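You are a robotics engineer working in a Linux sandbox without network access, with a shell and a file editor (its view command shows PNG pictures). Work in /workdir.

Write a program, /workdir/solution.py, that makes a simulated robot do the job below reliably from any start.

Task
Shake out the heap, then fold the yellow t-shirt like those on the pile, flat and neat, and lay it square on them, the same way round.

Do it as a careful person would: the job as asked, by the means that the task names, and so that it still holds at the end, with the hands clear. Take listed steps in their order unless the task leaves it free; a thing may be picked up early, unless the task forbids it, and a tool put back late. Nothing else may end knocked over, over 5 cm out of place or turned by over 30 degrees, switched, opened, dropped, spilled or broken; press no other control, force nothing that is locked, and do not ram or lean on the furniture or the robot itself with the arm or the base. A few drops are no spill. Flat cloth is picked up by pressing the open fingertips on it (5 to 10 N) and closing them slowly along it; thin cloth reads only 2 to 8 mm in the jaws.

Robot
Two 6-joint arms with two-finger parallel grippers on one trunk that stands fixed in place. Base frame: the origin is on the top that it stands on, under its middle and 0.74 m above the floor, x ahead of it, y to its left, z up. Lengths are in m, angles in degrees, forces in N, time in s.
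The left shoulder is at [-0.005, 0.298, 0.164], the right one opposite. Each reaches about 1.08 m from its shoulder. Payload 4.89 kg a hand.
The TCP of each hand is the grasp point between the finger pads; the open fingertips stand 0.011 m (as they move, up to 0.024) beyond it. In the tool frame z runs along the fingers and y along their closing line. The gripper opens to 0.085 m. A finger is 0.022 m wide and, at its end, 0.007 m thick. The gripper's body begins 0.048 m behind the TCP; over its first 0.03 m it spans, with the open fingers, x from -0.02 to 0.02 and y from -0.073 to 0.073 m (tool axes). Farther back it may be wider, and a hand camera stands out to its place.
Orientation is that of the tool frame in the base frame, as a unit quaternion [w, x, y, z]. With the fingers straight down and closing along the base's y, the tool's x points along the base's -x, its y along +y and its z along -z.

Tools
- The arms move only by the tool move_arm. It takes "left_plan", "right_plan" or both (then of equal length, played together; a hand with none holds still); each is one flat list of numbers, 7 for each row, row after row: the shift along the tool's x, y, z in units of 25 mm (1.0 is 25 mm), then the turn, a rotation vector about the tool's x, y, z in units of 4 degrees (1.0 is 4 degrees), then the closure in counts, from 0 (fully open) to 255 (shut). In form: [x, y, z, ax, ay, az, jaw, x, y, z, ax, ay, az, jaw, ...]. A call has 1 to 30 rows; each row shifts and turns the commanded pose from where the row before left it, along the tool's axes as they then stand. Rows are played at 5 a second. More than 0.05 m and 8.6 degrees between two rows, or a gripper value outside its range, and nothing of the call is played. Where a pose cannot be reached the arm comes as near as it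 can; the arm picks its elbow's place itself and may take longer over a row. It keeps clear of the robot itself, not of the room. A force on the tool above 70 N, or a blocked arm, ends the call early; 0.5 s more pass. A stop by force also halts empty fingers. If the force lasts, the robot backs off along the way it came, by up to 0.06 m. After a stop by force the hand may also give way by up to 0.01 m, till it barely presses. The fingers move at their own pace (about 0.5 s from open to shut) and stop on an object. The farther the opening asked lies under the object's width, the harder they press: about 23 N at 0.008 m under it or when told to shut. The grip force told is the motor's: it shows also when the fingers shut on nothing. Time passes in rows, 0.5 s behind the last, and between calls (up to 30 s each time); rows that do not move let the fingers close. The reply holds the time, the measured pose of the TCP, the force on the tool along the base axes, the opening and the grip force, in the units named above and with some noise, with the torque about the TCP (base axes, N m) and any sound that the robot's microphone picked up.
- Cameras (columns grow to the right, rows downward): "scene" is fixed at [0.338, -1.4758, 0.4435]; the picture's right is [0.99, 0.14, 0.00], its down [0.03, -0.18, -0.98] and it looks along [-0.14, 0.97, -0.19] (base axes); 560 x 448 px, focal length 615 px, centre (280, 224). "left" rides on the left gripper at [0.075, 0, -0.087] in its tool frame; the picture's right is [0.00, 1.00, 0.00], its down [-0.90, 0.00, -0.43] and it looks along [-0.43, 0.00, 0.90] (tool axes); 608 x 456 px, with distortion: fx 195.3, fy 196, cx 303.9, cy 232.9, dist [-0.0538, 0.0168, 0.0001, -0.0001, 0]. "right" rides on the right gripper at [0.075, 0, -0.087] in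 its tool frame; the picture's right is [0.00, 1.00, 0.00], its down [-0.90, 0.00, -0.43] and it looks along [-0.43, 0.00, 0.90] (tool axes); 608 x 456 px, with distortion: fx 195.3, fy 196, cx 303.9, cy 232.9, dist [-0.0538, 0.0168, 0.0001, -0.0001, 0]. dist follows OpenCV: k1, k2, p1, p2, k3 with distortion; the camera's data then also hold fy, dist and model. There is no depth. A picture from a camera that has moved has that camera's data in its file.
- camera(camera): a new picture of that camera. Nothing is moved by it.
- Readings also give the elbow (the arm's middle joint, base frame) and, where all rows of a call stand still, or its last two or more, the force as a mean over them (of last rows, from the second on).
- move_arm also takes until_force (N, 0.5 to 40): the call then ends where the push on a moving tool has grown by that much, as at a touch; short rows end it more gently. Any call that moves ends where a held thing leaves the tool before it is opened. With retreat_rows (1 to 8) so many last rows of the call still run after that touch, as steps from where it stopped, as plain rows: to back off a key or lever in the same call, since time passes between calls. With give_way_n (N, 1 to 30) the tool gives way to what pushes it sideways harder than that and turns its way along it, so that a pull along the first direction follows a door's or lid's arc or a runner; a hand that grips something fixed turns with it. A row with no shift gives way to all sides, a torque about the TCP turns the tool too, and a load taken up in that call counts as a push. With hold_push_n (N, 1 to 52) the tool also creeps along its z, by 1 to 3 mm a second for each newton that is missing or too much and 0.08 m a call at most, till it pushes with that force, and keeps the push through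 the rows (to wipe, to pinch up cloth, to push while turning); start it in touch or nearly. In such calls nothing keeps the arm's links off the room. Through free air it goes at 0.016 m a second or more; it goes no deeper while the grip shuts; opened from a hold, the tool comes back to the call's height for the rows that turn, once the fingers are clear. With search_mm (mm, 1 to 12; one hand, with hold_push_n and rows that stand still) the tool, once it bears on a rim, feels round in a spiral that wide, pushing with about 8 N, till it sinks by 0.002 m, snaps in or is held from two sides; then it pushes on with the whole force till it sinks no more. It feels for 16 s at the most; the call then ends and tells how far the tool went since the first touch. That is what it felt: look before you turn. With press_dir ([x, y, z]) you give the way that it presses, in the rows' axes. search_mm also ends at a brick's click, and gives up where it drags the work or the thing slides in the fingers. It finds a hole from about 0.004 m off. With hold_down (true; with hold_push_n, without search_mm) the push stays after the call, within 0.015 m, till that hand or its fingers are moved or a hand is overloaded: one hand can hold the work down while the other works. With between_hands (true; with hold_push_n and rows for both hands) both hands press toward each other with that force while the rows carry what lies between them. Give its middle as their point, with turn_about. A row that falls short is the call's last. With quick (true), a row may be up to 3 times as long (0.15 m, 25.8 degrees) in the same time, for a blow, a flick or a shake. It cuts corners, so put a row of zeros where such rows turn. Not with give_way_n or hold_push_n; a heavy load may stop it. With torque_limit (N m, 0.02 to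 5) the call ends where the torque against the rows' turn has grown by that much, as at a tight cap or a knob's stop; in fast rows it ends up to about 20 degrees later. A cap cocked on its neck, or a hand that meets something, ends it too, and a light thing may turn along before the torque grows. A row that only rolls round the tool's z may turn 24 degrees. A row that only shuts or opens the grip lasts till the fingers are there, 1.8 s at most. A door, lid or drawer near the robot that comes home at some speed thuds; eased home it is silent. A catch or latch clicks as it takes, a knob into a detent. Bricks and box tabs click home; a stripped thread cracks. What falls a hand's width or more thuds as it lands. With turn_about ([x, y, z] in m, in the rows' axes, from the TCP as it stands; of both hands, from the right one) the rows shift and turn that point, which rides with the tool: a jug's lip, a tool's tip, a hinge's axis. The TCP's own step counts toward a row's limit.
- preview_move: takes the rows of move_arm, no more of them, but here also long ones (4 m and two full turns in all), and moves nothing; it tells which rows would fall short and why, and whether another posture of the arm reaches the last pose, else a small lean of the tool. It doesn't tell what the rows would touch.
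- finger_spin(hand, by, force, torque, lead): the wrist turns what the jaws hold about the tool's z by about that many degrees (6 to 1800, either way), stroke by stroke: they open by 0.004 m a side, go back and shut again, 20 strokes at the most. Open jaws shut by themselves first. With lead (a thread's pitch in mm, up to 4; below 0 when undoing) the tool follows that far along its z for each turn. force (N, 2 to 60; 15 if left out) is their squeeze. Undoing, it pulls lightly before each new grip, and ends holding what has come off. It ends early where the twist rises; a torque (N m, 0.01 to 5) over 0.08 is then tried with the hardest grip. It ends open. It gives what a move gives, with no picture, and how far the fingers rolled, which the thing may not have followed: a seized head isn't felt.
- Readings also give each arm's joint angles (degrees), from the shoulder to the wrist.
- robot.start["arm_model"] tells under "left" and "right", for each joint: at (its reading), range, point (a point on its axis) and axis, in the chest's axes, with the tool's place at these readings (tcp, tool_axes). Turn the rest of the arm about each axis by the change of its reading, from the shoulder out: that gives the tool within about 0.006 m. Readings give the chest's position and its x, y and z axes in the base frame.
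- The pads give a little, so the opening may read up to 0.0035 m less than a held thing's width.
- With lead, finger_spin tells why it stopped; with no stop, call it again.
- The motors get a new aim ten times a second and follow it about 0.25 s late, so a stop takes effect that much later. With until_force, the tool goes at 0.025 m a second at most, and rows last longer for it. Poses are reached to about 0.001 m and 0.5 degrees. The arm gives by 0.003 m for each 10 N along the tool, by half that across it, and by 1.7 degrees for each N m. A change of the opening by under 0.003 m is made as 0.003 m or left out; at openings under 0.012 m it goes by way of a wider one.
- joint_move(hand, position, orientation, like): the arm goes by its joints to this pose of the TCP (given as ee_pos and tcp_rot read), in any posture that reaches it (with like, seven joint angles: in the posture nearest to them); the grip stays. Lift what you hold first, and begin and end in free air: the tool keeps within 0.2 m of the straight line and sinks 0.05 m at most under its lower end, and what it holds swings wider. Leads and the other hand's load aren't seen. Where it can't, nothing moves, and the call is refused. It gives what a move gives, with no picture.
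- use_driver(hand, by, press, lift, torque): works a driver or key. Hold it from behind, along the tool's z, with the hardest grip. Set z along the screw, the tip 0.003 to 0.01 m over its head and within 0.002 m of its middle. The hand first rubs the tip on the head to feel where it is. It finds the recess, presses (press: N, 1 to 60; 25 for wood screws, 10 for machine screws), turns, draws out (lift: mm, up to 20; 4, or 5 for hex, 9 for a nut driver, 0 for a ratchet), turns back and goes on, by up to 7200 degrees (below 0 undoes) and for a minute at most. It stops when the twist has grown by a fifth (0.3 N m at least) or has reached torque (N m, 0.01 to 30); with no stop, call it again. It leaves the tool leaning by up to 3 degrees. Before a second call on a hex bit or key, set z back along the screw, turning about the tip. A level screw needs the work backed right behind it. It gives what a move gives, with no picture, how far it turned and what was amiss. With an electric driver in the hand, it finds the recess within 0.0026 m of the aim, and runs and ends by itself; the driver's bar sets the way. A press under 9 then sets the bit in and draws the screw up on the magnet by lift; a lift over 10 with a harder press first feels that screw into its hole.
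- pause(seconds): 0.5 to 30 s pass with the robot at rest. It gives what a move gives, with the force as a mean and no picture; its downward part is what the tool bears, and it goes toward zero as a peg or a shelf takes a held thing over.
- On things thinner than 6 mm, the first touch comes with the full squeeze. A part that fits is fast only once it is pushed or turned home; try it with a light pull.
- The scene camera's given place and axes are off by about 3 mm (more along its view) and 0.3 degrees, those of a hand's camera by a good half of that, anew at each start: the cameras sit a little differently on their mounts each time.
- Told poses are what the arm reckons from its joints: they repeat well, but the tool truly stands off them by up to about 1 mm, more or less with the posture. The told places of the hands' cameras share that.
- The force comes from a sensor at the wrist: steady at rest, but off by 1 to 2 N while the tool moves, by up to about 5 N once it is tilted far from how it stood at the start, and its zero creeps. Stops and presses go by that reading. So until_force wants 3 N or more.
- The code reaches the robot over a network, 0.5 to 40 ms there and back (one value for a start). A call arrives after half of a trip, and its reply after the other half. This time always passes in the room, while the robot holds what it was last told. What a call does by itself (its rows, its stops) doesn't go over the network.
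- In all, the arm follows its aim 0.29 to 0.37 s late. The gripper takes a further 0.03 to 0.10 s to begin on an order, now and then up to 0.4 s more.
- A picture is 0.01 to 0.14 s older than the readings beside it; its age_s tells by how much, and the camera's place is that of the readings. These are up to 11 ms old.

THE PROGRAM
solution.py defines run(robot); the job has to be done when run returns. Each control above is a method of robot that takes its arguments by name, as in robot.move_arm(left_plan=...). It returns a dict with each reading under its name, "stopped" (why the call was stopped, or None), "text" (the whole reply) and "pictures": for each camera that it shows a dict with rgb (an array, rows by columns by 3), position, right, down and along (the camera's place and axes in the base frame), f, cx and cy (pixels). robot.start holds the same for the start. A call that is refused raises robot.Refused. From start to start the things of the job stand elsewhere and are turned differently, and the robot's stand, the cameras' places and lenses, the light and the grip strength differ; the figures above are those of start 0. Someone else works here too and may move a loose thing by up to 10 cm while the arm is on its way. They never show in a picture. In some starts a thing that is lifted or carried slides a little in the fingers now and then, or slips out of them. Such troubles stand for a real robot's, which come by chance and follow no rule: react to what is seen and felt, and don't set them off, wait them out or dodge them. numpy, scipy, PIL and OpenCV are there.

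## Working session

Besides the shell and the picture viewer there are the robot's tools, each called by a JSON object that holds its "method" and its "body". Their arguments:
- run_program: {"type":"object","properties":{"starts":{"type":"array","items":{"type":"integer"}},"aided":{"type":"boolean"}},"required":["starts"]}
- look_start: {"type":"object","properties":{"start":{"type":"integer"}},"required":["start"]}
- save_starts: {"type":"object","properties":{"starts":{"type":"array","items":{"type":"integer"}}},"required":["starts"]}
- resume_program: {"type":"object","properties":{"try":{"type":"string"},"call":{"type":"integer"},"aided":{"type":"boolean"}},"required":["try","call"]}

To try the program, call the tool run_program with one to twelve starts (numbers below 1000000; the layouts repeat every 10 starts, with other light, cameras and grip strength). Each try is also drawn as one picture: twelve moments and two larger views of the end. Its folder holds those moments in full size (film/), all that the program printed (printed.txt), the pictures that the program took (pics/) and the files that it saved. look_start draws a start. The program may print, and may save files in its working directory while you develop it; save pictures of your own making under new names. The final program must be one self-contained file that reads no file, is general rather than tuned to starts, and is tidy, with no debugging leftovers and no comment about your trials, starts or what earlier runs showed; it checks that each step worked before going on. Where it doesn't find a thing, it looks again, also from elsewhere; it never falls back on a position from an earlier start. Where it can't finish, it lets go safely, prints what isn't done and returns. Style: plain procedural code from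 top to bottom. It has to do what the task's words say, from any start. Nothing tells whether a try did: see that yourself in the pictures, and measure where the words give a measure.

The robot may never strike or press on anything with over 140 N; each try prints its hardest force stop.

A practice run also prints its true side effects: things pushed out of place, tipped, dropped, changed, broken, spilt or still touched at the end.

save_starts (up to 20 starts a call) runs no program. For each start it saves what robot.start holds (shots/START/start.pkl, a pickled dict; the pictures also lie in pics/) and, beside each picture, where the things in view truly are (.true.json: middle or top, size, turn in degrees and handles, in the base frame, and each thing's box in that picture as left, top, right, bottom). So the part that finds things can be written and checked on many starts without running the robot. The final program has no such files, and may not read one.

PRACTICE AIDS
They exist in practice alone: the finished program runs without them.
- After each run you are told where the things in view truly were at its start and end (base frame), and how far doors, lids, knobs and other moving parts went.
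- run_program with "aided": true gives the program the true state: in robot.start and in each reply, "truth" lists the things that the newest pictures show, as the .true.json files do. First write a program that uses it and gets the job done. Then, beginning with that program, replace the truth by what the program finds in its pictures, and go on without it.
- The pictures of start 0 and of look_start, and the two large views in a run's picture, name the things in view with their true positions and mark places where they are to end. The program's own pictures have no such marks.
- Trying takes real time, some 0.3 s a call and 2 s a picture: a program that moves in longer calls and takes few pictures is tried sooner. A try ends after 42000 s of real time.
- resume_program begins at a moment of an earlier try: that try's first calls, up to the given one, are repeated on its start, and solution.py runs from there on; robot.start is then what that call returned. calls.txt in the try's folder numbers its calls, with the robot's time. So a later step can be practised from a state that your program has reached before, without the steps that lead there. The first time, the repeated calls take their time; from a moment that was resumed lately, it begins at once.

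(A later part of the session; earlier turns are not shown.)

```bash
cd /workdir/dev; cat ex.py mock.py; cat g2.py
```

```text
import sys; sys.path.insert(0,'/workdir/dev')
import mock
from mock import Mock, Cloth, rend, sheet, os, pickle
from multiprocessing import Pool
import glob
exec(''.join(open(f).read() for f in sorted(glob.glob('/workdir/dev/parts/[a-y]_*.py'))))
np.set_printoptions(precision=3,suppress=True,linewidth=200)
def setup(seed=0,flat=None,free=False,**kw):
    cl=Cloth(**kw)
    if flat: cl.flat(*flat)
    m=Mock(seed,cl,'keep' if flat else None)
    if free: m.say=lambda *a:0; m.free=True
    begin(m); return m,cl
"""Mock robot on the offline cloth."""
import os; os.environ['OPENBLAS_NUM_THREADS']='1'; os.environ['OMP_NUM_THREADS']='1'
import sys, pickle, time, numpy as np, cv2
cv2.setNumThreads(1)
from scipy.spatial.transform import Rotation as Rot
from cloth import Cloth
import rend, vis
ST=pickle.load(open('/workdir/shots/0/start.pkl','rb')); AM=ST['arm_model']; IDX=[0,1,3,4,5,6]; HANDS=('left','right')
def rotm(v):
    a=np.sqrt(v@v)
    if a<1e-9: return np.eye(3)
    x,y,z=v/a; K=np.array([[0,-z,y],[z,0,-x],[-y,x,0]]); return np.eye(3)+np.sin(a)*K+(1-np.cos(a))*K@K
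def rotv(R):
    v=np.array([R[2,1]-R[1,2],R[0,2]-R[2,0],R[1,0]-R[0,1]])/2; s=np.sqrt(v@v); return v*(np.arctan2(s,(np.trace(R)-1)/2)/s if s>1e-9 else 1)
MD={h:(np.array(AM[h]['point'])[IDX]+[0,0,0.164],np.array(AM[h]['axis'])[IDX],np.array(AM[h]['at'])[IDX],np.array(AM[h]['tcp'])+[0,0,0.164],Rot.from_matrix(np.array(AM[h]['tool_axes']).T).as_matrix(),np.array(AM[h]['range'])[IDX]) for h in HANDS}
def fk(h,q):
    Pn,Ax,at,tcp,T,_=MD[h]; R=np.eye(3); t=np.zeros(3); pts=[]; axs=[]
    for p,a,d in zip(Pn,Ax,np.radians(q-at)):
        pts.append(R@p+t); axs.append(R@a); r=rotm(a/np.sqrt(a@a)*d); t=R@(p-r@p)+t; R=R@r
    return R@tcp+t,R@T,np.array(pts),np.array(axs)
def ik(h,p,R,q):
    q=q.copy(); rg=MD[h][5]
    for _ in range(15):
        P,RR,pts,axs=fk(h,q); e=np.r_[p-P,0.3*rotv(R@RR.T)]
        if e@e<4e-8: break
        J=np.r_[np.cross(axs,P-pts).T,0.3*axs.T]; dq=np.degrees(J.T@np.linalg.solve(J@J.T+1e-4*np.eye(6),e)); q=np.clip(q+dq*min(1,15/np.abs(dq).max()),rg[:,0],rg[:,1])
    return q,np.sqrt(e@e)
def tip(g): return np.sqrt(0.0568**2-(g/2-0.0054)**2)-0.0325
def body(h,q,gap):
    p,R,J,A=fk(h,q); n=(J[1]-J[0])/np.linalg.norm(J[1]-J[0]); x,y,z=R.T; el=J[2]+n*0.131; G=(170,170,172); K=(35,35,37)
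    C=[('base',J[0]*[1,1,0],J[0]+[0,0,0.02],0.068,K),('shoulder',J[0],J[1]+n*0.01,0.062,K),('upper',J[1],el,0.055,G),('elbow',el+n*0.01,J[2],0.06,K),('fore',J[2],J[3],0.042,G),('w1',J[3]-n*0.01,J[4],0.043,K),
       ('w2',J[4],J[5],0.043,K),('w3',J[5]-z*0.01,p-z*0.115,0.043,K),('cam',p+x*0.075-z*0.095,p+x*0.05-z*0.12,0.02,K)]
    for sg in(1,-1): C+=[('link',p-z*0.09+y*sg*0.025,p-z*0.045+y*sg*(0.022+gap*0.45),0.018,K),('finger',p-z*0.04+y*sg*(gap/2+0.012),p+z*(tip(gap)-0.008)+y*sg*(gap/2+0.004),0.008,K)]
    return C
MAST=[('mast',np.array([-0.01,-0.02,0.1]),np.array([-0.19,-0.02,0.9]),0.016,(40,50,70)),('foot',np.array([-0.0,0.01,0.0]),np.array([-0.0,0.01,0.03]),0.042,(90,90,90)),('bracket',np.array([-0.07,-0.0,0.115]),np.array([0.015,-0.0,0.115]),0.035,(30,30,40))]
TT=np.linspace(0,1,9)[:,None]
def clear(A,B):
    a=np.array([c[1]+(c[2]-c[1])*TT for c in A]); p=np.array([c[1] for c in B]); d=np.array([c[2] for c in B])-p
    w=a[:,:,None]-p; t=np.clip((w*d).sum(-1)/(d*d).sum(-1),0,1); D=np.linalg.norm(w-t[...,None]*d,axis=-1).min(1)-np.array([c[3] for c in A])[:,None]-np.array([c[3] for c in B]); i,j=np.unravel_index(D.argmin(),D.shape)
    return D[i,j],A[i][0],B[j][0]
class Hand:
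    def __init__(s,h):
        s.h=h; s.q=MD[h][2].copy(); s.p,s.R=fk(h,s.q)[:2]; s.f1=[s.p.copy(),s.R.copy()]; s.f2=[s.p.copy(),s.R.copy()]; s.cmd=[s.p.copy(),s.R.copy()]; s.gap=s.want=0.085; s.drop(); s.F=np.zeros(3)
    def drop(s): s.tri=[]; s.w=[]; s.loc=[]; s.fing=[]; s.goal=[]; s.armed=set(); s.shut=False; s.nl={1:0,-1:0}
    def targets(s):
        if not s.tri: return np.zeros((0,3))
        f=np.array(s.fing)[:,None]; return s.p+(np.array(s.loc)+np.abs(f)*[0,0,tip(s.gap)]+f*[0,s.gap/2,0])@s.R.T
class Refused(Exception): pass
def heap(cl,seed):
    f='/tmp/heap_%d_%d.npy'%(cl.N,seed)
    if not os.path.exists(f):
        rs=np.random.RandomState(seed); cl.flat(0.3,0,0,rs.choice([1,-1]))
        for rep in range(2):
            t=[]
            while not len(t): _,t,w=cl.cast(cl.X[rs.randint(cl.N)]+[0.002,0.001,1],np.array([0,0,-1.]))
            t,w=t[:2],w[:2]; p=(cl.X[cl.F[t]]*w[...,None]).sum(1)
            for d,T in [((0,0,0.42),1.0)]+[((*rs.randn(2)*0.035,-0.085),0.25) for _ in range(4)]:
                for i in range(int(T/0.02)): q=p+np.array(d)*0.02/T; cl.step(0.02,(t,w,p,q)); p=q
            cl.step(0.8)
        np.save(f,cl.X-np.r_[cl.X[:,:2].mean(0),0])
    return np.load(f)
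class Mock:
    Refused=Refused; free=False
    def __init__(s,seed=0,cl=None,state=None,slip=0.0,**kw):
        s.rs=rs=np.random.RandomState(seed); s.cl=cl=cl or Cloth(**kw); s.H={h:Hand(h) for h in HANDS}; s.t=0.; s.awake=0.; s.film=[]; s.filming=0; s.warn={}; s.slip=slip; s.nextfilm=0; s.view=None
        s.pile=(rs.uniform(0.09,0.155),rs.uniform(0.17,0.21),rs.uniform(-21,21))
        if state is None: cl.set(heap(cl,seed)@rotm(np.array([0,0,rs.uniform(0,6.3)])).T+[rs.uniform(0.14,0.19),rs.uniform(-0.21,-0.18),0])
        elif not isinstance(state,str): cl.set(state)
        cl.pile(*s.pile); s.camerr={h:(rs.randn(3)*0.001,rotm(rs.randn(3)*0.002)) for h in HANDS}; s.cast=np.exp(rs.randn(3)*0.05+rs.randn()*0.12)
        s.start=s.reply(); s.start['arm_model']=AM; s.start['pictures']={h:s.picture(h) for h in HANDS}
    def say(s,k,v):
        if k not in s.warn or s.t-s.warn[k]>5: print('      !! t=%.1f'%s.t,k,v)
        s.warn[k]=s.t
    def reply(s,stopped=None):
        r={'stopped':stopped,'text':'clock','clock':round(s.t,1),'pictures':{}}
        for h,H in s.H.items():
            q=Rot.from_matrix(H.R).as_quat(); r[h+'_ee_pos']=np.round(H.p,4).tolist(); r[h+'_tcp_rot']=[q[3],*q[:3]]
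            r[h+'_opening']=round(max(0.002,0.0009*(H.nl[1]+H.nl[-1])) if H.shut and H.tri else H.gap,4); r[h+'_grip_force']=20. if H.want<0.002 else 0.; r[h+'_contact_force']=np.round(H.F,1).tolist()
            r[h+'_joint angles']=np.insert(H.q,2,0).round(1).tolist()
        return r
    def support(s,p):
        x,y,a=s.pile; c,n=np.cos(np.radians(a)),np.sin(np.radians(a)); d=p[:2]-[x,y]
        return 0.042 if abs(d@[c,n])<0.105 and abs(d@[-n,c])<0.086 else 0.0
    def grip(s,H,dt):
        cl=s.cl; x,y,z=H.R.T; cl_up=None
        if H.want>H.gap+0.002 and H.tri:
            H.drop(); cl.still=0; near=np.linalg.norm(cl.X-H.p,axis=1)<0.09; O=[o for o in s.H.values() if o.tri]
            for _ in range(25): cl.V[near]=0; cl.step(cl.dt,(O[0].tri,O[0].w,O[0].targets(),O[0].targets()) if O else None)
            cl.V[near]=0
        if H.want>H.gap: H.gap=min(H.want,H.gap+0.17*dt); H.armed=set(); H.shut=False; return
        if H.shut or H.want>=H.gap: return
        if (H.p+z*tip(H.gap))[2]<cl.X[:,2].max()+0.01 and np.abs(cl.X-H.p).max(1).min()<0.07:
            for sg in(1,-1):
                for ox in(-0.007,0.007):
                    if (sg,ox) in H.armed: continue
                    o=H.p+z*tip(H.gap)+y*sg*H.gap/2+x*ox; t,k,w=cl.cast(o,np.array([0,0,-1.])); m=(t>-0.045)&(t<0.012+0.002*len(t))
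                    if m.any() and t[m].min()<0.002:
                        H.armed.add((sg,ox)); H.nl[sg]=max(H.nl[sg],m.sum())
                        for i,(a,b,c) in enumerate(zip(t[m],k[m],w[m])): H.tri.append(b); H.w.append(c); H.fing.append(sg); H.loc.append(np.array([ox,0,0])+H.R.T@[0,0,-a]); H.goal.append(np.array([ox,0,0])+H.R.T@[0,0,min(-a,-t[m].max()+(m.sum()-1-i)*cl.D*1.1)])
        H.loc=[a+(b-a)*0.25 for a,b in zip(H.loc,H.goal)]
        n=max(H.nl.values()); stop=max(H.want,min(0.03,2*n*cl.D*0.9)); H.gap=max(min(stop,H.gap),H.gap-0.17*dt)
        L=(cl.X-H.p)@H.R; cl.e['ACC'][(np.abs(L[:,0])<0.025)&(np.abs(L[:,1])<H.gap/2+0.002)&(np.abs(L[:,2])<0.04),:3]=z*cl.g*8*bool(H.tri)+[0,0,cl.g]
        if H.gap<=stop+1e-6 and H.want<0.003:
            H.shut=True
            for ox in(-0.007,0.007):
                for dz in(0.006,0.012,0.02):
                    loc=np.array([ox,0,tip(H.gap)-dz]); t,k,w=cl.cast(H.p+H.R@loc,y)
                    for a,b,c in zip(t,k,w):
                        if abs(a)<H.gap/2+0.005: H.tri.append(b); H.w.append(c); H.fing.append(0); H.loc.append(loc+[0,a,0])
    def tick(s,dt=0.02):
        cl=s.cl; old=[]; moving=False; cl.e['ACC'][:,:3]=[0,0,cl.g]
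        for H in s.H.values():
            a=H.targets(); k=1-np.exp(-dt/0.1); p0=H.p.copy(); g0=H.gap
            for f,g in((H.f1,H.cmd),(H.f2,H.f1)): f[0]=f[0]+(g[0]-f[0])*k; f[1]=f[1]@rotm(rotv(f[1].T@g[1])*k)
            H.p,H.R=H.f2[0].copy(),H.f2[1]; H.F=np.zeros(3); z=H.R[:,2]; pen=0
            for sg in(1,-1):
                o=H.p+z*tip(H.gap)+H.R[:,1]*sg*(H.gap/2+0.003); o[2]-=abs(H.R[2,0])*0.011; fl=s.support(o)
                if o[2]<fl+0.03 and not H.tri: fl+=0.0009*len(cl.cast(o,np.array([0,0,-1.]))[0])
                pen=max(pen,fl-o[2])
            if pen>0: H.p[2]+=pen; H.F[2]=pen*3300
            if H.F[2]>45: s.say('press '+H.h,H.F[2].round())
            s.grip(H,dt); b=H.targets()
            if len(a)!=len(b): a=np.r_[a[:len(b)],b[len(a):]]
            old.append((a,b)); moving|=bool(H.tri) and (np.abs(a-b).max()>2e-5 or g0!=H.gap)
            if H.shut and H.tri and s.slip and H.p[2]>0.08 and s.rs.rand()<s.slip*dt: print('      (slip %s t=%.1f)'%(H.h,s.t)); H.drop(); H.shut=True; H.gap=0; old[-1]=(a[:0],b[:0]); s.lost=True; moving=True
        if moving: cl.still=0
        Hs=list(s.H.values())
        if cl.still<10:
            X0=cl.X.copy(); tri=Hs[0].tri+Hs[1].tri; s.awake+=dt
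            F=cl.step(dt,(tri,Hs[0].w+Hs[1].w,np.r_[old[0][0],old[1][0]],np.r_[old[0][1],old[1][1]]) if tri else None)
            n=len(Hs[0].tri); Hs[0].Fc=F[:n].sum(0); Hs[1].Fc=F[n:].sum(0)
            cl.still=cl.still+1 if np.percentile(np.abs(cl.X-X0),99.5)<0.006*dt else 0
        for H in Hs:
            if H.tri: H.F=H.F+H.Fc
        s.t+=dt
        if os.environ.get('XC') and cl.still<10:
            c=cl.crossings()
            if (c>0)!=(getattr(s,'xc',0)>0): print('   XC',c,round(s.t,2),[(H.shut,len(H.tri),round(H.gap,3),H.F.round(1).tolist()) for H in Hs],cl.uv[cl.F[cl.e['STAT'][6]]].mean(0).round(3),cl.sd[cl.F[cl.e['STAT'][6]]],cl.uv[cl.E[cl.e['STAT'][7]]].mean(0).round(3),cl.sd[cl.E[cl.e['STAT'][7]]])
            s.xc=c
        if s.filming and s.t>=s.nextfilm and cl.still<10: s.nextfilm=s.t+s.filming; s.film.append((s.t,cl.X.copy(),[(H.q.copy(),H.p.copy(),H.R.copy(),H.gap) for H in Hs]))
    def check(s):
        B={h:body(h,H.q,H.gap) for h,H in s.H.items()}; d=clear(B['left'],B['right'])
        if d[0]<0.005: s.say('arms',d)
        for h,C in B.items():
            d=clear(C[2:],MAST)
            if d[0]<0.005: s.say('mast '+h,d)
            d=clear(C[6:],C[:3])
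            if d[0]<0.005: s.say('self '+h,d)
            for c in C[2:]:
                if max(c[1][0],c[2][0])+c[3]>0.697: s.say('wall '+h,c[0])
                if c[0]!='finger' and min(c[1][2]-s.support(c[1]),c[2][2]-s.support(c[2]))-c[3]<0.002: s.say('table '+h,c[0])
            if abs(s.H[h].q[4])<10: s.say('singular '+h,s.H[h].q.round())
    def wait(s,T):
        for _ in range(int(round(T/0.02))): s.tick()
    def pause(s,seconds): s.wait(seconds); return s.reply()
    def move_arm(s,left_plan=None,right_plan=None,quick=False,until_force=None,**kw):
        plans={h:np.reshape(P,(-1,7)) for h,P in(('left',left_plan),('right',right_plan)) if P is not None}; n=len(next(iter(plans.values()))); assert 0<n<=30; b=3 if quick else 1
        for P in plans.values(): assert len(P)==n and (np.linalg.norm(P[:,:3],axis=1)<=2*b+1e-6).all() and (np.linalg.norm(P[:,3:6],axis=1)*4<=8.6*b+1e-6).all(),P
        F0={h:s.H[h].F.copy() for h in plans}; stopped=None; s.lost=False; s.wait(0.1); aim={h:[s.H[h].p.copy(),s.H[h].R.copy()] for h in plans}
        for i in range(n):
            T=0.2; goal={}
            for h,P in plans.items():
                H=s.H[h]; p,R=aim[h]; aim[h]=[p+R@P[i,:3]*0.025,R@rotm(np.radians(P[i,3:6]*4))]; q,e=(H.q,0) if s.free else ik(h,*aim[h],H.q)
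                if e>0.003: s.say('reach '+h,(round(e,3),q.round(),aim[h][0].round(2)))
                T=max(T,np.abs(q-H.q).max()/(150 if quick else 90)); H.q=q; goal[h]=(H.cmd[0],H.cmd[1],*(fk(h,q)[:2] if e>0.003 else aim[h])); w=0.085*(1-P[i,6]/255)
                if abs(w-H.want)>1e-4 and np.abs(P[i,:6]).max()<0.05: T=max(T,0.9)
                H.want=w
                if until_force: T=max(T,np.linalg.norm(P[i,:3]))
            s.check(); m=int(round(T/0.02))
            for k in range(1,m+1):
                for h,(p,R,p2,R2) in goal.items(): s.H[h].cmd=[p+(p2-p)*k/m,R@rotm(rotv(R.T@R2)*k/m)]
                s.tick()
                if until_force and any(np.linalg.norm(s.H[h].F-F0[h])>until_force for h in plans): stopped='the force on the tool changed by as much as was asked'
                if s.lost: stopped='the held thing left the tool'
                if max(np.linalg.norm(H.F) for H in s.H.values())>70: stopped='force above 70'; s.say('FORCE',0)
                if stopped: break
            if stopped:
                for h in plans: H=s.H[h]; H.cmd=[H.f1[0].copy(),H.f1[1].copy()]; H.q=ik(h,*H.cmd,H.q)[0]
                break
        s.wait(0.7); return s.reply(stopped)
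    def tubes(s,skip=None):
        return [c[1:] for h,H in s.H.items() for c in body(h,H.q,H.gap) if not(h==skip and c[0] in('cam','w3','w2'))]+[c[1:] for c in MAST]
    def picture(s,h):
        H=s.H[h]; ref=ST['pictures']['left']; A=np.array([[0,1,0],[-0.9026,0,-0.4306],[-0.4306,0,0.9026]]); pic={k:ref[k] for k in('f','fy','cx','cy','dist')}
        mk=lambda d,R:dict(pic,position=H.p+H.R@([0.075,0,-0.087]+d),right=H.R@R@A[0],down=H.R@R@A[1],along=H.R@R@A[2])
        rgb=rend.render(mk(*s.camerr[h]),s.cl,s.pile,s.tubes(h),s.rs); return dict(mk(np.zeros(3),np.eye(3)),rgb=np.clip(rgb*s.cast,0,255).astype(np.uint8))
    def camera(s,camera): s.wait(0.04); return {'pictures':{camera:s.picture(camera if camera!='scene' else 'left')},'truth':[s.truth()]}
    def at(s,u,v,sd=1): return s.cl.X[s.cl.near(u,v,sd)].astype(float)
    def truth(s):
        T=s.cl.T; return dict(own_corners=[s.at(sg*T[k][0],T[k][1]).round(3).tolist() for k in('hem','st') for sg in(-1,1)],neck=s.at(0,0.015,-1).round(3).tolist(),lies_open=0,top_z=round(float(s.cl.X[:,2].max()),3))
    def shot(s,view=None,arms=False,X=None): return rend.render(view or rend.top(),s.cl,s.pile,s.tubes() if arms else (),X=X)
    def frames(s,view,items=None):
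        out=[]
        for t,X,hs in (items or s.film):
            tb=[c[1:] for h,(q,p,R,g) in zip(HANDS,hs) for c in body(h,ik(h,p,R,q)[0],g)[7:]]; im=rend.render(view,s.cl,s.pile,tb,X=X); cv2.putText(im,'%.1f'%t,(5,30),0,1,(0,0,0),2); out.append(im)
        return out
def sheet(f,ims,cols,scale=1.0):
    ims=[cv2.resize(i,None,fx=scale,fy=scale,interpolation=cv2.INTER_AREA) for i in ims]; ims+=[ims[0]*0]*(-len(ims)%cols)
    vis.save(f,np.concatenate([np.concatenate(ims[i:i+cols],1) for i in range(0,len(ims),cols)],0))
from ex import *
def one(a):
    tilt,B,flip=a; m,cl=setup(0,(0.42,-0.1,90,1 if flip else -1),True,h=0.016,dt=0.001,B=B); m.pile=(0.1,0.6,0); cl.pile(*m.pile)
    sg=-1 if flip else 1; w=0.025; gap=0.04
    G=np.array([(0.243-w,0.113),(0.157-w,0.398)]); t=np.radians(tilt); up=np.array([np.cos(t),np.sin(t)]); lat=np.array([np.sin(t),-np.cos(t)])
    H=(G-G[0])@up; Y=(G-G.mean(0))@lat-0.15
    follow([np.array([pose_at((0.42+sg*(u+gap/2),0.1-v),0.08,-90*s,0,0,gap) for (u,v),s in zip(G,SIDE)])]); k=state['poses'].copy(); k[:,2]=0; pinch(k,[0,1])
    P=lambda x,z,lean=0,k=0:np.array([pose_at((x+k*H[i],Y[i]),z+(1-k)*H[i],-90*s,-lean*s,0,0) for i,s in enumerate(SIDE)])
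    k=state['poses'].copy(); k[:,2]=0.1; k[:,0]-=sg*0.03
    follow([k,P(0.42,0.36),P(0.3,0.52),P(0.13,0.52)]); shake([0,1]); m.wait(0.5)
    ims=[m.shot(rend.cam((0.95,-0.45,0.45),(0.13,-0.13,0.27),780))]
    follow([P(0.13,0.47),P(0.28,0.37,0,0.1),P(0.42,0.25,10,0.3),P(0.56,0.1,30,0.7),P(0.64,0.012,40,1)],step=0.04); let_go([0,1]); m.wait(0.5)
    ims.append(m.shot(rend.top(0.42,-0.1,1700))); cv2.putText(ims[0],str(a)+str(cl.crossings()),(5,30),0,1,(0,0,0),2); return ims
t=time.time()
sheet('/tmp/a.png',sum(Pool(2).map(one,[(u,B,f) for u in(0,8,16) for B,f in((1.5e-6,0),(1.5e-6,1),(5e-6,1))]),[]),6,0.5); print(time.time()-t)
```

```bash
cd /workdir/dev; cat lib1.py; cat e3.py; cat rend.py vis.py; cat geo3.py; sed -n 1,80p cloth.py
```

```text
import time, pickle, os
import numpy as np, cv2
from scipy import ndimage
from scipy.spatial.transform import Rotation as Rot
np.set_printoptions(precision=3, suppress=True, linewidth=200)
HANDS = ('left', 'right')
SIDE = {'left': 1.0, 'right': -1.0}
S = {}
RES = 0.002
X0, X1, Y0, Y1 = -0.1, 0.7, -0.5, 0.7

def down(yaw=0.0, lean=(0.0, 0.0)):
    """Fingers down, turned by yaw, then leaning (degrees) so that they point toward +x, +y."""
    R = Rot.from_euler('z', yaw, degrees=True).as_matrix() @ np.diag([-1.0, 1.0, -1.0])
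    return Rot.from_rotvec(np.radians([lean[1], -lean[0], 0.0])).as_matrix() @ R

def note(r):
    S['r'] = r
    for l in r['text'].split('\n'):
        if not l.startswith(('clock', 'left_', 'right_', 'chest', 'head pan')) and 'joints allow' not in l:
            print('   >>', l)
    return r

def pose(h):
    r = S['r']; q = r[h + '_tcp_rot']
    return np.array(r[h + '_ee_pos'], float), Rot.from_quat([q[1], q[2], q[3], q[0]]).as_matrix()

def init(robot):
    S['robot'] = robot
    note(robot.start)
    S['gap'] = {h: (robot.start[h + '_opening'] if robot.start[h + '_grip_force'] < 5 else 0.0) for h in HANDS}
    S['n'] = 0; S['t0'] = time.time(); S['calls'] = 0

def show(tag=''):
    r = S['r']
    print('%-10s t=%.1f real=%.0f' % (tag, r['clock'], time.time() - S['t0']), *[' | %s %s F %s gap %.4f' % (h[0], r[h + '_ee_pos'], r[h + '_contact_force'], r[h + '_opening']) for h in HANDS], flush=True)

def counts(gap):
    return int(np.clip(round(255 * (1 - gap / 0.085)), 0, 255))

def tip(gap):
    return np.sqrt(0.0568 ** 2 - (gap / 2 - 0.0054) ** 2) - 0.0325

def move(*keys, **kw):
    """Each key: {hand: (position, rotation, gap), 'n': rows, 'step': m a row}; None keeps a value."""
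    hands = [h for h in HANDS if any(h in k for k in keys)]
    cur = {h: (*pose(h), S['gap'][h]) for h in hands}
    path = {h: [] for h in hands}
    big = 3 if kw.get('quick') else 1
    for k in keys:
        goal, n = {}, k.get('n', 1)
        for h in hands:
            g = (tuple(k.get(h, ())) + (None,) * 3)[:3]
            goal[h] = [c if v is None else np.array(v, float) for c, v in zip(cur[h], g)]
            n = max(n, np.linalg.norm(goal[h][0] - cur[h][0]) / k.get('step', 0.047 * big), np.degrees(Rot.from_matrix(cur[h][1].T @ goal[h][1]).magnitude()) / (8.2 * big))
        n = int(np.ceil(n - 1e-6))
        for h in hands:
            (p, R, g), (p2, R2, g2) = cur[h], goal[h]
            rv = Rot.from_matrix(R.T @ R2).as_rotvec()
            path[h] += [(p + (p2 - p) * t, R @ Rot.from_rotvec(rv * t).as_matrix(), g + (g2 - g) * t if k.get('ease') else g2) for t in np.arange(1, n + 1) / n]
            cur[h] = goal[h]
    n = len(path[hands[0]])
    for i in range(0, n, 30):
        args = {}
        for h in hands:
            p, R = pose(h); rows = []
            for p2, R2, g in path[h][i:i + 30]:
                d = R.T @ (p2 - p); rv = np.degrees(Rot.from_matrix(R.T @ R2).as_rotvec())
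                d *= min(1, 0.0498 * big / max(np.linalg.norm(d), 1e-9)); rv *= min(1, 8.55 * big / max(np.linalg.norm(rv), 1e-9))
                rows += [*map(float, d / 0.025), *map(float, rv / 4), counts(g)]
                p, R = p + R @ d, R @ Rot.from_rotvec(np.radians(rv)).as_matrix()
                S['gap'][h] = float(g)
            args[h + '_plan'] = rows
        r = note(S['robot'].move_arm(**args, **kw)); S['calls'] += 1
        if r['stopped']:
            print('   STOPPED', r['stopped'])
            return r
    for h in hands:
        e = np.linalg.norm(pose(h)[0] - cur[h][0])
        if e > 0.01 and 'hold_push_n' not in kw: print('   SHORT', h, round(e, 3), cur[h][0], S['r'][h + '_joint angles'])
    return r

def snap(cam, name=''):
    rr = S['robot'].camera(camera=cam); S['calls'] += 1
    pic = rr['pictures'][cam]
    r = {k: v for k, v in S['r'].items() if k != 'pictures'}
    for t in rr.get('truth') or []:
        if 'own_corners' in t: r['shirt'] = S['truth'] = t
    S['n'] += 1
    pickle.dump({'pic': pic, 'r': r, 'call': S['calls']}, open('snap_%03d_%s_%s.pkl' % (S['n'], name, cam), 'wb'))
    return pic

def project(pic, P):
    d = np.asarray(P, float) - pic['position']
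    z = np.maximum(d @ pic['along'], 1e-3)
    x, y = d @ pic['right'] / z, d @ pic['down'] / z
    if 'dist' in pic:
        k1, k2 = pic['dist'][:2]; r2 = np.minimum(x * x + y * y, 6)
        k = 1 + k1 * r2 + k2 * r2 * r2
        x, y = x * k, y * k
    return np.stack([x * pic['f'] + pic['cx'], y * pic.get('fy', pic['f']) + pic['cy']], -1)

GX, GY = np.meshgrid(np.arange(X0, X1, RES), np.arange(Y0, Y1, RES), indexing='ij')

def top_view(pic, z=0.004):
    uv = project(pic, np.stack([GX, GY, np.full_like(GX, z)], -1)).astype(np.float32)
    h, w = pic['rgb'].shape[:2]
    valid = (uv[..., 0] > 1) & (uv[..., 0] < w - 2) & (uv[..., 1] > 1) & (uv[..., 1] < h - 2) & (GY > -0.475) & (GX < 0.69) & (GX > -0.08)
    return cv2.remap(pic['rgb'], uv[..., 0], uv[..., 1], cv2.INTER_LINEAR), valid

def disk(r):
    n = int(round(r / RES)); return cv2.getStructuringElement(cv2.MORPH_ELLIPSE, (2 * n + 1, 2 * n + 1))

def cloth_mask(rgb, valid):
    f = cv2.GaussianBlur(rgb.astype(np.float32), (0, 0), 0.6) + 4
    grey = valid & (f.max(2) < 1.35 * f.min(2)) & (f.sum(2) > 150)
    f /= np.median(f[grey], 0)
    r, g, b = f[..., 0], f[..., 1], f[..., 2]
    warm = valid & (r > 1.6 * b) & (r > 0.3)
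    near = cv2.dilate(warm.astype(np.uint8), disk(0.05)) > 0
    blue = valid & near & (b > 1.3 * r) & (b < 1.9 * r) & (b > 0.45)
    white = valid & near & (r > 1.42) & (b > 1.25)
    m = cv2.morphologyEx((warm | blue | white).astype(np.uint8), cv2.MORPH_CLOSE, disk(0.006))
    return cv2.morphologyEx(ndimage.binary_fill_holes(m).astype(np.uint8), cv2.MORPH_OPEN, disk(0.004)) > 0

def shirt_points(pic):
    m = cloth_mask(*top_view(pic)) & ~((GX < 0.3) & (GY > 0.03) & (GY < 0.33))
    lab, n = ndimage.label(m)
    m = lab == 1 + np.argmax(ndimage.sum(m, lab, range(1, n + 1)))
    return np.c_[GX[m], GY[m]]
def at(p, z): return [p[0], p[1], z]

def grip_point(P, end, inset=0.022):
    near = P[np.linalg.norm(P - end, axis=1) < 0.06]
    d = near.mean(0) - end; d /= np.linalg.norm(d)
    return end + d * inset, d

def yaw_for(h, d, prefer):
    a = np.degrees(np.arctan2(d[1], d[0]))
    return prefer + (a - prefer + 90) % 180 - 90

def pinch(goals, V, soft=False):
    w = V['gap']
    move({h: (at(p, 0.12), down(y), w) for h, (p, y) in goals.items()}, {h: (at(p, tip(w) + (0.03 if soft else 0.018)),) for h, (p, y) in goals.items()})
    for h in goals: snap(h, 'hover')
    show('hover')
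    if V['force'] or soft:
        if len(goals) == 1:
            move({h: (at(p, tip(w) - 0.004),) for h, (p, y) in goals.items()}, until_force=5)
        else:
            move({h: (at(p, tip(w) + 0.004),) for h, (p, y) in goals.items()})
        show('touch')
        move({**{h: () for h in goals}, 'n': 2}, {**{h: (None, None, 0.0) for h in goals}, 'n': V['rows'], 'ease': True}, hold_push_n=7)
    else:
        move({**{h: (at(p, tip(w) + V['dz']),) for h, (p, y) in goals.items()}, 'n': 2})
        show('touch')
        move(*[{h: (at(p, tip(g) + V['dz']), None, g) for h, (p, y) in goals.items()} for g in np.linspace(w, 0, V['rows'] + 1)[1:]])
    show('shut')
    for h in goals: snap(h, 'shut')
    return all(S['r'][h + '_opening'] > 0.0008 for h in goals)

def pinch_sure(goals, V, soft=False):
    if pinch(goals, V, soft): return True
    print('PINCH FAILED')
    move({h: (at(p, 0.08), None, 0.07) for h, (p, y) in goals.items()})
    return pinch(goals, dict(gap=0.075, force=True, rows=8), soft)

def shake(hands, V):
    if not V['shake']: return
    d = np.array({1: [0, 0, -0.1], 2: [0, 0, -0.14], 3: [0.1, 0, 0]}[V['shake']])
    P = {h: pose(h)[0] for h in hands}
    a = {h: (P[h] + d,) for h in hands}; b = {h: (P[h],) for h in hands}
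    move(a, b, a, b, a, b, quick=True)
    show('shaken')

def truth_line(tag):
    t = S.get('truth')
    if t: print('TRUTH', tag, t['own_corners'], 'neck', t['neck'], 'open', t['lies_open'], 'top', t['top_z'])

def lay_two(V, tag, width, z):
    yc = -0.08
    now = {h: pose(h) for h in HANDS}
    move({h: (at(now[h][0], 0.15),) for h in HANDS}, {h: ([0.36, yc + SIDE[h] * (width / 2 - 0.02), z], down(-90 * SIDE[h], (0, -20 * SIDE[h]))) for h in HANDS})
    show('up')
    move({h: ([0.36, yc + SIDE[h] * (width / 2 + 0.04), z],) for h in HANDS}, until_force=3)
    show('taut')
    for c in ('left', 'right', 'scene'): snap(c, tag + 'hang')
    truth_line(tag + ' hang')
    half = (pose('left')[0][1] - pose('right')[0][1]) / 2 - 0.006
    print('width', 2 * half + 0.012)
    move({h: ([0.36, yc + SIDE[h] * half, z],) for h in HANDS})
    shake(HANDS, V)
    move({h: ([0.27, yc + SIDE[h] * half, z - 0.03],) for h in HANDS}, {h: ([0.55, yc + SIDE[h] * half, 0.09],) for h in HANDS}, {h: ([0.61, yc + SIDE[h] * half, 0.04],) for h in HANDS})
    show('laid')
    move({**{h: (None, None, 0.04) for h in HANDS}, 'n': 2}, {h: ([0.6, yc + SIDE[h] * (half + 0.03), 0.14],) for h in HANDS})
    show('free')
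    move({'left': ([0.5, -0.02, 0.42], down(0), 0.085), 'right': ([0.45, -0.6, 0.35], down(0), 0.085)})
    show('look')
    pic = snap('left', tag + 'flat'); snap('scene', tag + 'flat'); truth_line(tag + ' flat')
    return shirt_points(pic)

def run(robot):
    init(robot)
    k = int(os.getcwd().split('start')[-1]) % 12
    V = dict(gap=[0.04, 0.06, 0.085][k % 3], force=k >= 8, dz=[0.0, -0.002][k // 4 % 2], rows=[3, 6][k % 2], shake=k % 4)
    print(V)
    move({'left': ([0.3, -0.15, 0.25], down(0)), 'right': ([0.2, -0.9, 0.4], down(-60))})
    P = shirt_points(snap('left', 'heap'))
    c = P.mean(0)
    ok = P[(P[:, 0] > 0.12) & (P[:, 1] > -0.26)]
    end = ok[np.argmax(np.linalg.norm(ok - c, axis=1))]
    p, d = grip_point(P, end)
    if not pinch_sure({'left': (p, yaw_for('left', d, -20))}, V, soft=True): return
    move({'left': (at(p, 0.15),)}, {'left': ([0.45, -0.15, 0.55], down(-90, (0, -45))), 'right': ([0.42, -0.62, 0.3], down(90, (0, 60)))})
    show('up1')
    shake(['left'], V)
    snap('right', 'c1hang'); snap('left', 'c1hang'); snap('scene', 'c1hang'); truth_line('c1 hang')
    move({'left': ([0.45, 0.33, 0.05], down(-90)), 'right': ([0.5, -0.3, 0.38], down(30))})
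    show('laid1')
    move({'left': (None, None, 0.05), 'n': 2}, {'left': ([0.45, 0.4, 0.15],), 'right': ([0.5, -0.15, 0.38], down(0))})
    move({'left': ([0.42, 0.62, 0.3], down(-90, (0, -60)), 0.085), 'right': ([0.5, -0.02, 0.38], down(0))})
    show('look1')
    P = shirt_points(snap('right', 'c1flat')); truth_line('c1 flat')
    end = P[np.argmax(np.linalg.norm(P - [0.45, 0.33], axis=1))]
    p, d = grip_point(P, end)
    if not pinch_sure({'right': (p, yaw_for('right', d, 70))}, V): return
    move({'right': (at(p, 0.15),)}, {'right': ([0.45, 0.15, 0.6], down(90, (0, 55)))})
    show('up2')
    shake(['right'], V)
    snap('left', 'c2hang'); snap('right', 'c2hang'); snap('scene', 'c2hang'); truth_line('c2 hang')
    move({'right': ([0.45, -0.36, 0.05], down(90)), 'left': ([0.5, 0.1, 0.38], down(0))})
    show('laid2')
    P = shirt_points(snap('left', 'c2flat')); truth_line('c2 flat')
    held = pose('right')[0][:2]
    end = P[np.argmax(np.linalg.norm(P - held, axis=1))]
    p, d = grip_point(P, end)
    if not pinch_sure({'left': (p, yaw_for('left', d, -70))}, V): return
    P = lay_two(V, 'c3', np.linalg.norm(p - held), 0.45)
    for tag, idx, width, z in (('c4', (2, 3), 0.44, 0.48), ('c5', (0, 1), 0.28, 0.5)):
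        ends = sorted([np.array(S['truth']['own_corners'][i][:2]) for i in idx], key=lambda e: -e[1])
        goals = {}
        for h, e in zip(HANDS, ends):
            p, d = grip_point(P, e)
            p[0] = min(p[0], 0.61)
            goals[h] = (p, yaw_for(h, d, -60 * SIDE[h]))
        print(goals)
        if not pinch_sure(goals, V): return
        P = lay_two(V, tag, width, z)
    robot.pause(seconds=3); show('end')
import numpy as np, cv2
from jit import Jit, aligned
from vis import project, ray
W,H=608,456
E=dict(S=aligned((20000,4),np.float32),FA=aligned((40000,),np.int32),FB=aligned((40000,),np.int32),FC=aligned((40000,),np.int32),ZB=aligned((W*H,),np.float32),ID=aligned((W*H,),np.int32),BA=aligned((W*H,4),np.float32),W=W,H=H)
J=Jit('''
def draw(n:int):
    for t in range(n):
        a=S[FA[t]]
        b=S[FB[t]]
        c=S[FC[t]]
        lo=min(min(a,b),c)
        hi=max(max(a,b),c)
        if lo.z>0.0:
            u=b-a
            v=c-a
            det=u.x*v.y-u.y*v.x
            if abs(det)>1e-6:
                det=1.0/det
                for y in range(int(max(lo.y+1.0,0.0)),int(min(hi.y,H-1.0))+1):
                    for x in range(int(max(lo.x+1.0,0.0)),int(min(hi.x,W-1.0))+1):
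                        px=x-a.x
                        py=y-a.y
                        s=(px*v.y-py*v.x)*det
                        r=(py*u.x-px*u.y)*det
                        if min(min(s,r),1.0-s-r)>=-0.0001:
                            z=a.z+u.z*s+v.z*r
                            k=y*W+x
                            if z>ZB[k]:
                                ZB[k]=z
                                ID[k]=t
                                BA[k]=vec((1.0-s-r)*a.z,s*b.z,r*c.z)/z
''',E)
def raster(pic,X,F):
    z=(X-pic['position'])@pic['along']; uv=project(pic,X); d=X-pic['position']
    ok=(z>0.015)&(np.linalg.norm(d,axis=1)<2.6*z)
    E['S'][:len(X),:3]=np.c_[uv,np.where(ok,1/np.maximum(z,1e-3),-1)]; n=len(F); E['FA'][:n],E['FB'][:n],E['FC'][:n]=F.T; E['ZB'][:]=0; E['ID'][:]=-1
    J('draw',n); return E['ID'].reshape(H,W).copy(),E['BA'].reshape(H,W,4)[...,:3].copy(),E['ZB'].reshape(H,W).copy()
YEL=np.array([188,148,48.]); 
def texture(uv,front,T):
    u,v=uv[:,0],uv[:,1]; c=np.tile(YEL,(len(u),1)); w=0.006*np.sin(u*2*np.pi/0.07); pr=front&(np.abs(u)<0.0765)&(v>0.129+w)&(v<0.209)
    c[pr]=(190,75,45); c[pr&(v>0.155+w)]=(215,208,200); c[pr&(v>0.185+w)]=(60,85,125)
    dp=np.where(front,0.052,0.015); q=np.hypot(u/0.066,v/(dp+0.014)); c[np.abs(q-1)<0.035]*=0.75; c[np.abs(v-T['hem'][1]+0.015)<0.0012]*=0.8
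    return c
def normals(X,F):
    n=np.cross(X[F[:,1]]-X[F[:,0]],X[F[:,2]]-X[F[:,0]]); return n/(np.linalg.norm(n,axis=1,keepdims=True)+1e-12)
def tube(a,b,r,n=10,m=5):
    a,b=np.array(a,float),np.array(b,float); d=b-a; d/=np.linalg.norm(d)+1e-9; u=np.cross(d,[0.3,0.5,0.81]); u/=np.linalg.norm(u); v=np.cross(d,u); t=np.arange(n)*2*np.pi/n; ring=np.cos(t)[:,None]*u+np.sin(t)[:,None]*v
    X=np.concatenate([a+ring*0]+[a+(b-a)*k/m+ring*r for k in range(m+1)]+[b+ring*0]); F=[]
    for k in range(m+2):
        for i in range(n): j=(i+1)%n; F+=[(k*n+i,k*n+j,k*n+n+i),(k*n+j,k*n+n+j,k*n+n+i)]
    return X,np.array(F)
_R={}
def render(pic,cl,pile=None,tubes=(),rng=None,X=None):
    X=[np.array(cl.X if X is None else X,float)]; F=[cl.F]; UV=[cl.uv]; col=[np.zeros((len(cl.F),3))]; nc=len(cl.F); n=cl.N
    if pile is not None:
        x,y,yaw=pile; c,s=np.cos(np.radians(yaw)),np.sin(np.radians(yaw)); nu,nv=21,23
        U,Vv=np.meshgrid(np.r_[-0.086,np.linspace(-0.084,0.084,nu-2),0.086],np.r_[0,np.linspace(0,1,nv-2),1],indexing='ij')
        top=np.where(np.abs(U)<0.052,0.015*np.sqrt(np.maximum(1-(U/0.052)**2,0)),(np.abs(U)-0.052)*0.42); Vv=top+(0.208-top)*Vv
        Z=np.zeros((nu,nv)); Z[1:-1,1:-1]=0.042; a=0.104-Vv
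        X.append(np.c_[(x+a*c-U*s).ravel(),(y+a*s+U*c).ravel(),Z.ravel()]); UV.append(np.c_[U.ravel(),Vv.ravel()]); I=np.arange(nu*nv).reshape(nu,nv)+n
        f=np.r_[np.c_[I[:-1,:-1].ravel(),I[1:,:-1].ravel(),I[:-1,1:].ravel()],np.c_[I[1:,:-1].ravel(),I[1:,1:].ravel(),I[:-1,1:].ravel()]]; F.append(f); col.append(np.zeros((len(f),3))); n+=nu*nv; nc+=len(f)
    for a,b,r,c in tubes:
        x,f=tube(a,b,r); X.append(x); F.append(f+n); UV.append(np.zeros((len(x),2))); col.append(np.tile(c,(len(f),1))); n+=len(x)
    X=np.concatenate(X); F=np.concatenate(F); UV=np.concatenate(UV); col=np.concatenate(col); side=np.r_[cl.side,np.ones(len(F)-len(cl.side))]
    ID,BA,IZ=raster(pic,X,F); key=(pic['f'],pic['cx'],pic['cy'],'dist' in pic)
    if key not in _R: _R[key]=ray(dict(pic,right=np.array([1.,0,0]),down=np.array([0,1.,0]),along=np.array([0,0,1.])),np.stack(np.meshgrid(np.arange(W),np.arange(H)),-1)).astype(np.float32)
    d=_R[key]@np.array([pic['right'],pic['down'],pic['along']],np.float32); o=pic['position']
    t=np.where(d[...,2]<-1e-3,-o[2]/np.minimum(d[...,2],-1e-3),9); P=o+d*t[...,None]; img=np.full((H,W,3),(200,196,198),np.float32)
    tab=(t<9)&(P[...,0]<0.7)&(P[...,0]>-0.095)&(P[...,1]>-0.48)&(P[...,1]<1.05); img[tab]=(132,134,132); img[(t<9)&(P[...,1]<-0.5)&(P[...,0]<0.6)]=(40,50,80)
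    m=ID>=0; i=ID[m]; b=BA[m]; fn=normals(X,F); vn=np.zeros((2,len(X),3))
    for k in range(3): np.add.at(vn,((side>0).astype(int),F[:,k]),fn)
    N=(vn[(side[i]>0).astype(int)[:,None],F[i]]*b[...,None]).sum(1); N/=np.linalg.norm(N,axis=1,keepdims=True)+1e-9
    outer=(fn[i]*d[m]).sum(1)<0; N*=np.where(outer,1,-1)[:,None]
    c=col[i]; k=i<nc; c[k]=texture((UV[F[i[k]]]*b[k][...,None]).sum(1),(side[i[k]]>0)&(outer[k]|(i[k]>=len(cl.F))),cl.T)
    img[m]=c*(0.45+0.6*np.clip(N@[0.2,0.35,0.91],0,1))[:,None]
    Z=np.where(m,1/np.maximum(IZ,1e-3),np.minimum(t,2)).astype(np.float32); ao=0
    for sx,sy in((2,0),(-2,0),(0,2),(0,-2)):
        g=np.abs(2*Z-np.roll(Z,(sx,sy),(0,1))-np.roll(Z,(-sx,-sy),(0,1))); dz=2*Z-np.roll(Z,(sx,sy),(0,1))-np.roll(Z,(-sx,-sy),(0,1)); ao=ao+np.clip(dz/0.01,0,1)*(dz<0.15)
    img*=(1-0.14*ao)[...,None]
    if rng is not None: img=cv2.GaussianBlur(img,(0,0),0.7)+rng.randn(H,W,1).astype(np.float32)*3
    return np.clip(img,0,255).astype(np.uint8)
def cam(pos,target,f=500,up=(0,0,1)):
    pos=np.array(pos,float); a=np.array(target)-pos; a/=np.linalg.norm(a); r=np.cross(a,up); r/=np.linalg.norm(r)
    return dict(position=pos,along=a,right=r,down=np.cross(a,r),f=f,cx=W/2,cy=H/2)
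def top(x=0.33,y=0.0,f=1300): return cam((x,y,2.0),(x,y,0),f,(-1,0,0))
import numpy as np, cv2, pickle, json
def load(f):
    if f.endswith('.pkl'):
        return pickle.load(open(f,'rb'))['pic']
    p=json.load(open(f[:-4]+'.json')); p={k:(np.array(v) if isinstance(v,list) else v) for k,v in p.items()}
    p['rgb']=cv2.imread(f)[:,:,::-1].copy(); return p
def project(pic,P):
    d=np.asarray(P,float)-pic['position']
    z=d@pic['along']; zz=np.where(z>1e-3,z,1e-3)
    x=d@pic['right']/zz; y=d@pic['down']/zz
    if 'dist' in pic:
        k1,k2,p1,p2,k3=pic['dist']; r2=np.minimum(x*x+y*y,6)
        k=1+k1*r2+k2*r2*r2
        x,y=x*k+2*p1*x*y+p2*(r2+2*x*x), y*k+p1*(r2+2*y*y)+2*p2*x*y
    return np.stack([x*pic['f']+pic['cx'], y*pic.get('fy',pic['f'])+pic['cy']],-1)
def ray(pic,uv):
    uv=np.asarray(uv,float)
    x0=(uv[...,0]-pic['cx'])/pic['f']; y0=(uv[...,1]-pic['cy'])/pic.get('fy',pic['f'])
    x,y=x0,y0
    if 'dist' in pic:
        k1,k2=pic['dist'][:2]
        for _ in range(12):
            r2=x*x+y*y; k=1+k1*r2+k2*r2*r2; x,y=x0/k,y0/k
    return x[...,None]*pic['right']+y[...,None]*pic['down']+pic['along']
def on_plane(pic,uv,z=0.0):
    d=ray(pic,uv); return pic['position']+d*((z-pic['position'][2])/d[...,2:3])
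def topview(pic,x0=-0.1,x1=0.7,y0=-0.55,y1=0.65,z=0.0,res=0.0015,grid=True):
    X,Y=np.meshgrid(np.arange(x0,x1,res),np.arange(y0,y1,res),indexing='ij')
    uv=project(pic,np.stack([X,Y,np.full_like(X,z)],-1)).astype(np.float32)
    im=cv2.remap(pic['rgb'],uv[...,0],uv[...,1],cv2.INTER_CUBIC)
    if grid:
        for x in np.arange(np.ceil(x0*10)/10,x1,0.1):
            cv2.putText(im,'%.1f'%x,(2,int((x-x0)/res)+4),0,0.4,(255,0,255))
            for y in np.arange(np.ceil(y0*10)/10,y1,0.1):
                cv2.circle(im,(int(round((y-y0)/res)),int(round((x-x0)/res))),1,(255,0,255),-1)
        for y in np.arange(np.ceil(y0*10)/10,y1,0.1):
            cv2.putText(im,'%.1f'%y,(int((y-y0)/res)-12,12),0,0.4,(255,0,255))
    return im
def save(f,im): cv2.imwrite(f,im[:,:,::-1])
import os; os.environ['OPENBLAS_NUM_THREADS']='1'
exec(open('parts/a_head.py').read()+open('parts/b_plan.py').read()+open('parts/c_move.py').read())
from multiprocessing import Pool
np.set_printoptions(precision=3,suppress=True,linewidth=200)
def two(paths,d,lean,free,orders=((0,1),(1,0))):
    out=[]
    for order in orders:
        V=[variants(h,[pose_at(p,p[2],bearing(d)-90,-l,0,0.035) for p,l in zip(paths[order[h]],lean)]) for h in(0,1)]
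        out+=[plan(np.stack(s,1),[[a,a] for a in free])+(order,) for s in itertools.product(*V)]
    return min(out,key=lambda o:o[2])
T=np.linspace(0,1,5)
def arc(a,b,k): return a+(b-a)*((1-np.cos(np.pi*T))/2)[:,None]+UP*(k*np.linalg.norm(b-a)/2*np.sin(np.pi*T)+0.015*T)[:,None]
POLY=np.array([(s*u,v) for u,v in[(0.052,0),(0.135,0.038),(0.19,0.075),(0.243,0.11),(0.19,0.187),(0.157,0.25),(0.157,0.33),(0.157,0.415),(0.07,0.415),(0,0.415)] for s in(1,-1)])
def score(a):
    side,de,x,y=a; c=np.array([x,y,0]); B=np.r_[heading(de),0]; A=np.r_[heading(de+90*side),0]; W=lambda u,v:c+A*(0.21-v)+B*u
    P=np.array([W(*p) for p in POLY])
    if P[:,0].max()>0.665 or P[:,1].min()<-0.45 or ((P[:,0]<0.28)&(P[:,1]>0.05)).any() or np.hypot(P[:,0]-0.06,P[:,1]+0.42).min()<0.14 or P[:,0].min()<0.11: return None
    nat=((0,1),) if side>0 else ((1,0),)
    L=35*np.clip(2*T-1,0,1); F=[ON_CLOTH,CARRY,CARRY,CARRY,SET_DOWN]; r=[]
    r.append(two([np.array([W(u+du,v)+UP*(z+k*h) for du,z,k in((-0.5,0.47,1),(-0.35,0.37,0.9),(-0.21,0.25,0.7),(-0.07,0.1,0.3),(0,0.012,0))]) for u,v,h in((0.22,0.113,0),(0.135,0.4,-0.086))],B,[0,0,10,15,15.],[CARRY]*4+[SET_DOWN],nat))
    for s in(1,-1): r.append(two([arc(W(s*0.238,0.113),W(-s*0.035,0.113),0.8),arc(W(s*0.152,0.4),W(s*0.05,0.4),0.8)],-s*B,L,F,nat))
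    r.append(two([arc(W(s*0.07,0.02),W(s*0.07,0.4),0.7) for s in(1,-1)],-A,L,F))
    return a,r
if __name__=='__main__':
    G=[(s,de,x,y) for s in(1,-1) for de in(-60,-45,-30,-15,0,15,30,45,60) for x in (0.37,0.41,0.45) for y in (-0.2,-0.15,-0.1,-0.05,0.0)]
    R=[r for r in Pool(2).map(score,G,1) if r]
    for k in sorted({r[0][:2] for r in R}):
        for b in sorted([r for r in R if r[0][:2]==k],key=lambda r:sum(o[2] for o in r[1]))[:2]:
            print(b[0],'theta',(k[1]+90*k[0])%360,' | '.join('%.3f c%.0f o%d r%s'%(o[1],o[2],o[3][0],o[0][0,:,5].round()) for o in b[1]))
"""Offline XPBD t-shirt."""
import numpy as np, cv2
from scipy.spatial import Delaunay
from jit import Jit, aligned
HALF=dict(neck=(0.052,0.0),sh=(0.135,0.038),st=(0.243,0.11),sb=(0.19,0.187),ap=(0.158,0.178),hem=(0.157,0.415))
def seg(a,b,h):
    a,b=np.array(a),np.array(b); n=max(1,int(round(np.linalg.norm(b-a)/h))); return [a+(b-a)*i/n for i in range(n)]
def inside(poly,P):
    c=(np.array(poly)*1000).astype(np.float32); return np.array([cv2.pointPolygonTest(c,(float(p[0]*1000),float(p[1]*1000)),True)/1000 for p in P])
def mesh(h,T=HALF):
    m=lambda p:(-p[0],p[1]); V=[];F=[];side=[];idx={};bd=set()
    nx=int(round(2*T['hem'][0]/h)); hx=2*T['hem'][0]/nx; ny=int(round((T['hem'][1]-T['ap'][1])/h)); hy=(T['hem'][1]-T['ap'][1])/ny
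    for sd,depth in((1,0.055),(-1,0.018)):
        ks=['neck','sh','st','sb','ap','hem']; ring=[T[k] for k in ks]+[m(T[k]) for k in ks[::-1]]; B=[];sew=[]
        for i in range(11):
            s=seg(ring[i],ring[i+1],h); op=i in(2,5,8); B+=s; sew+=[True]+[not op]*(len(s)-1)
        t=np.linspace(0,np.pi,200); arc=np.c_[-T['neck'][0]*np.cos(t),depth*np.sin(t)**1.2]; L=np.r_[0,np.cumsum(np.linalg.norm(np.diff(arc,axis=0),axis=1))]
        n=int(round(L[-1]/h)); B+=[arc[np.searchsorted(L,L[-1]*i/n)] for i in range(n)]; sew+=[True]+[False]*(n-1)
        G=np.array([(-T['hem'][0]+i*hx,T['hem'][1]-j*hy) for i in range(-12,nx+13) for j in range(60)]); G=G[inside(B,G)>0.5*h]
        P=np.r_[np.array(B),G]; jit=np.random.RandomState(sd+5).randn(*P.shape)*1e-6
        tri=Delaunay(P+jit).simplices; tri=tri[inside(B,P[tri].mean(1))>0.001]
        a=np.cross(np.c_[P[tri[:,1]]-P[tri[:,0]],np.zeros(len(tri))],np.c_[P[tri[:,2]]-P[tri[:,0]],np.zeros(len(tri))])[:,2]
        tri=np.where((a*sd<0)[:,None],tri[:,::-1],tri); ids=[]
        for i,p in enumerate(P):
            s=i<len(B) and sew[i]; key=(i,) if s else (sd,i)
            if key not in idx: idx[key]=len(V); V.append((p[0],p[1],0 if s else sd))
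            ids.append(idx[key])
        ids=np.array(ids); F+=list(ids[tri]); side+=[sd]*len(tri)
        for i in range(len(B)): bd.add(tuple(sorted((ids[i],ids[(i+1)%len(B)]))))
    return np.array(V),np.array(F),np.array(side),bd
SRC='''
def zero():
    g_broads=0
    g_narrows=0
    g_since=0
    g_np=0
    g_age=0
    g_shift=0.0
    g_worst=0.0

def broad():
    vm=0.0
    for i in range(N):
        vm+=V[i]
    vm=vm/N
    for i in range(N):
        XB[i]=X[i]
        DV[i]=(V[i]-vm)*HOR
    g_age=0
    for i in range(HS):
        HEAD[i]=-1
    g_nee=0
    for e in range(NE):
        a=EA[e]
        b=EB[e]
        p=X[a]
        q=X[b]
        dv=(DV[a]+DV[b])*0.5
        lo=min(p,q)+min(dv,0.0)
        hi=max(p,q)+max(dv,0.0)
        LO[e]=lo
        HI[e]=hi
        ED[e]=dv
        u=q-p
        uu=1.0/dot(u,u)
        EI[e]=uu
        c=(lo+hi)*0.5*ICELL
        ix=int(c.x)
        iy=int(c.y)
        iz=int(c.z)
        for dx in range(ix-1,ix+2):
            for dy in range(iy-1,iy+2):
                for dz in range(iz-1,iz+2):
                    f=HEAD[(dx&31)*1024+(dy&31)*32+(dz&31)]
                    while f>=0:
                        t=max(max(lo-HI[f],LO[f]-hi),0.0)
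                        if dot(t,t)<RB2:
                            c1=EA[f]
                            d1=EB[f]
                            if c1!=a and c1!=b and d1!=a and d1!=b:
```

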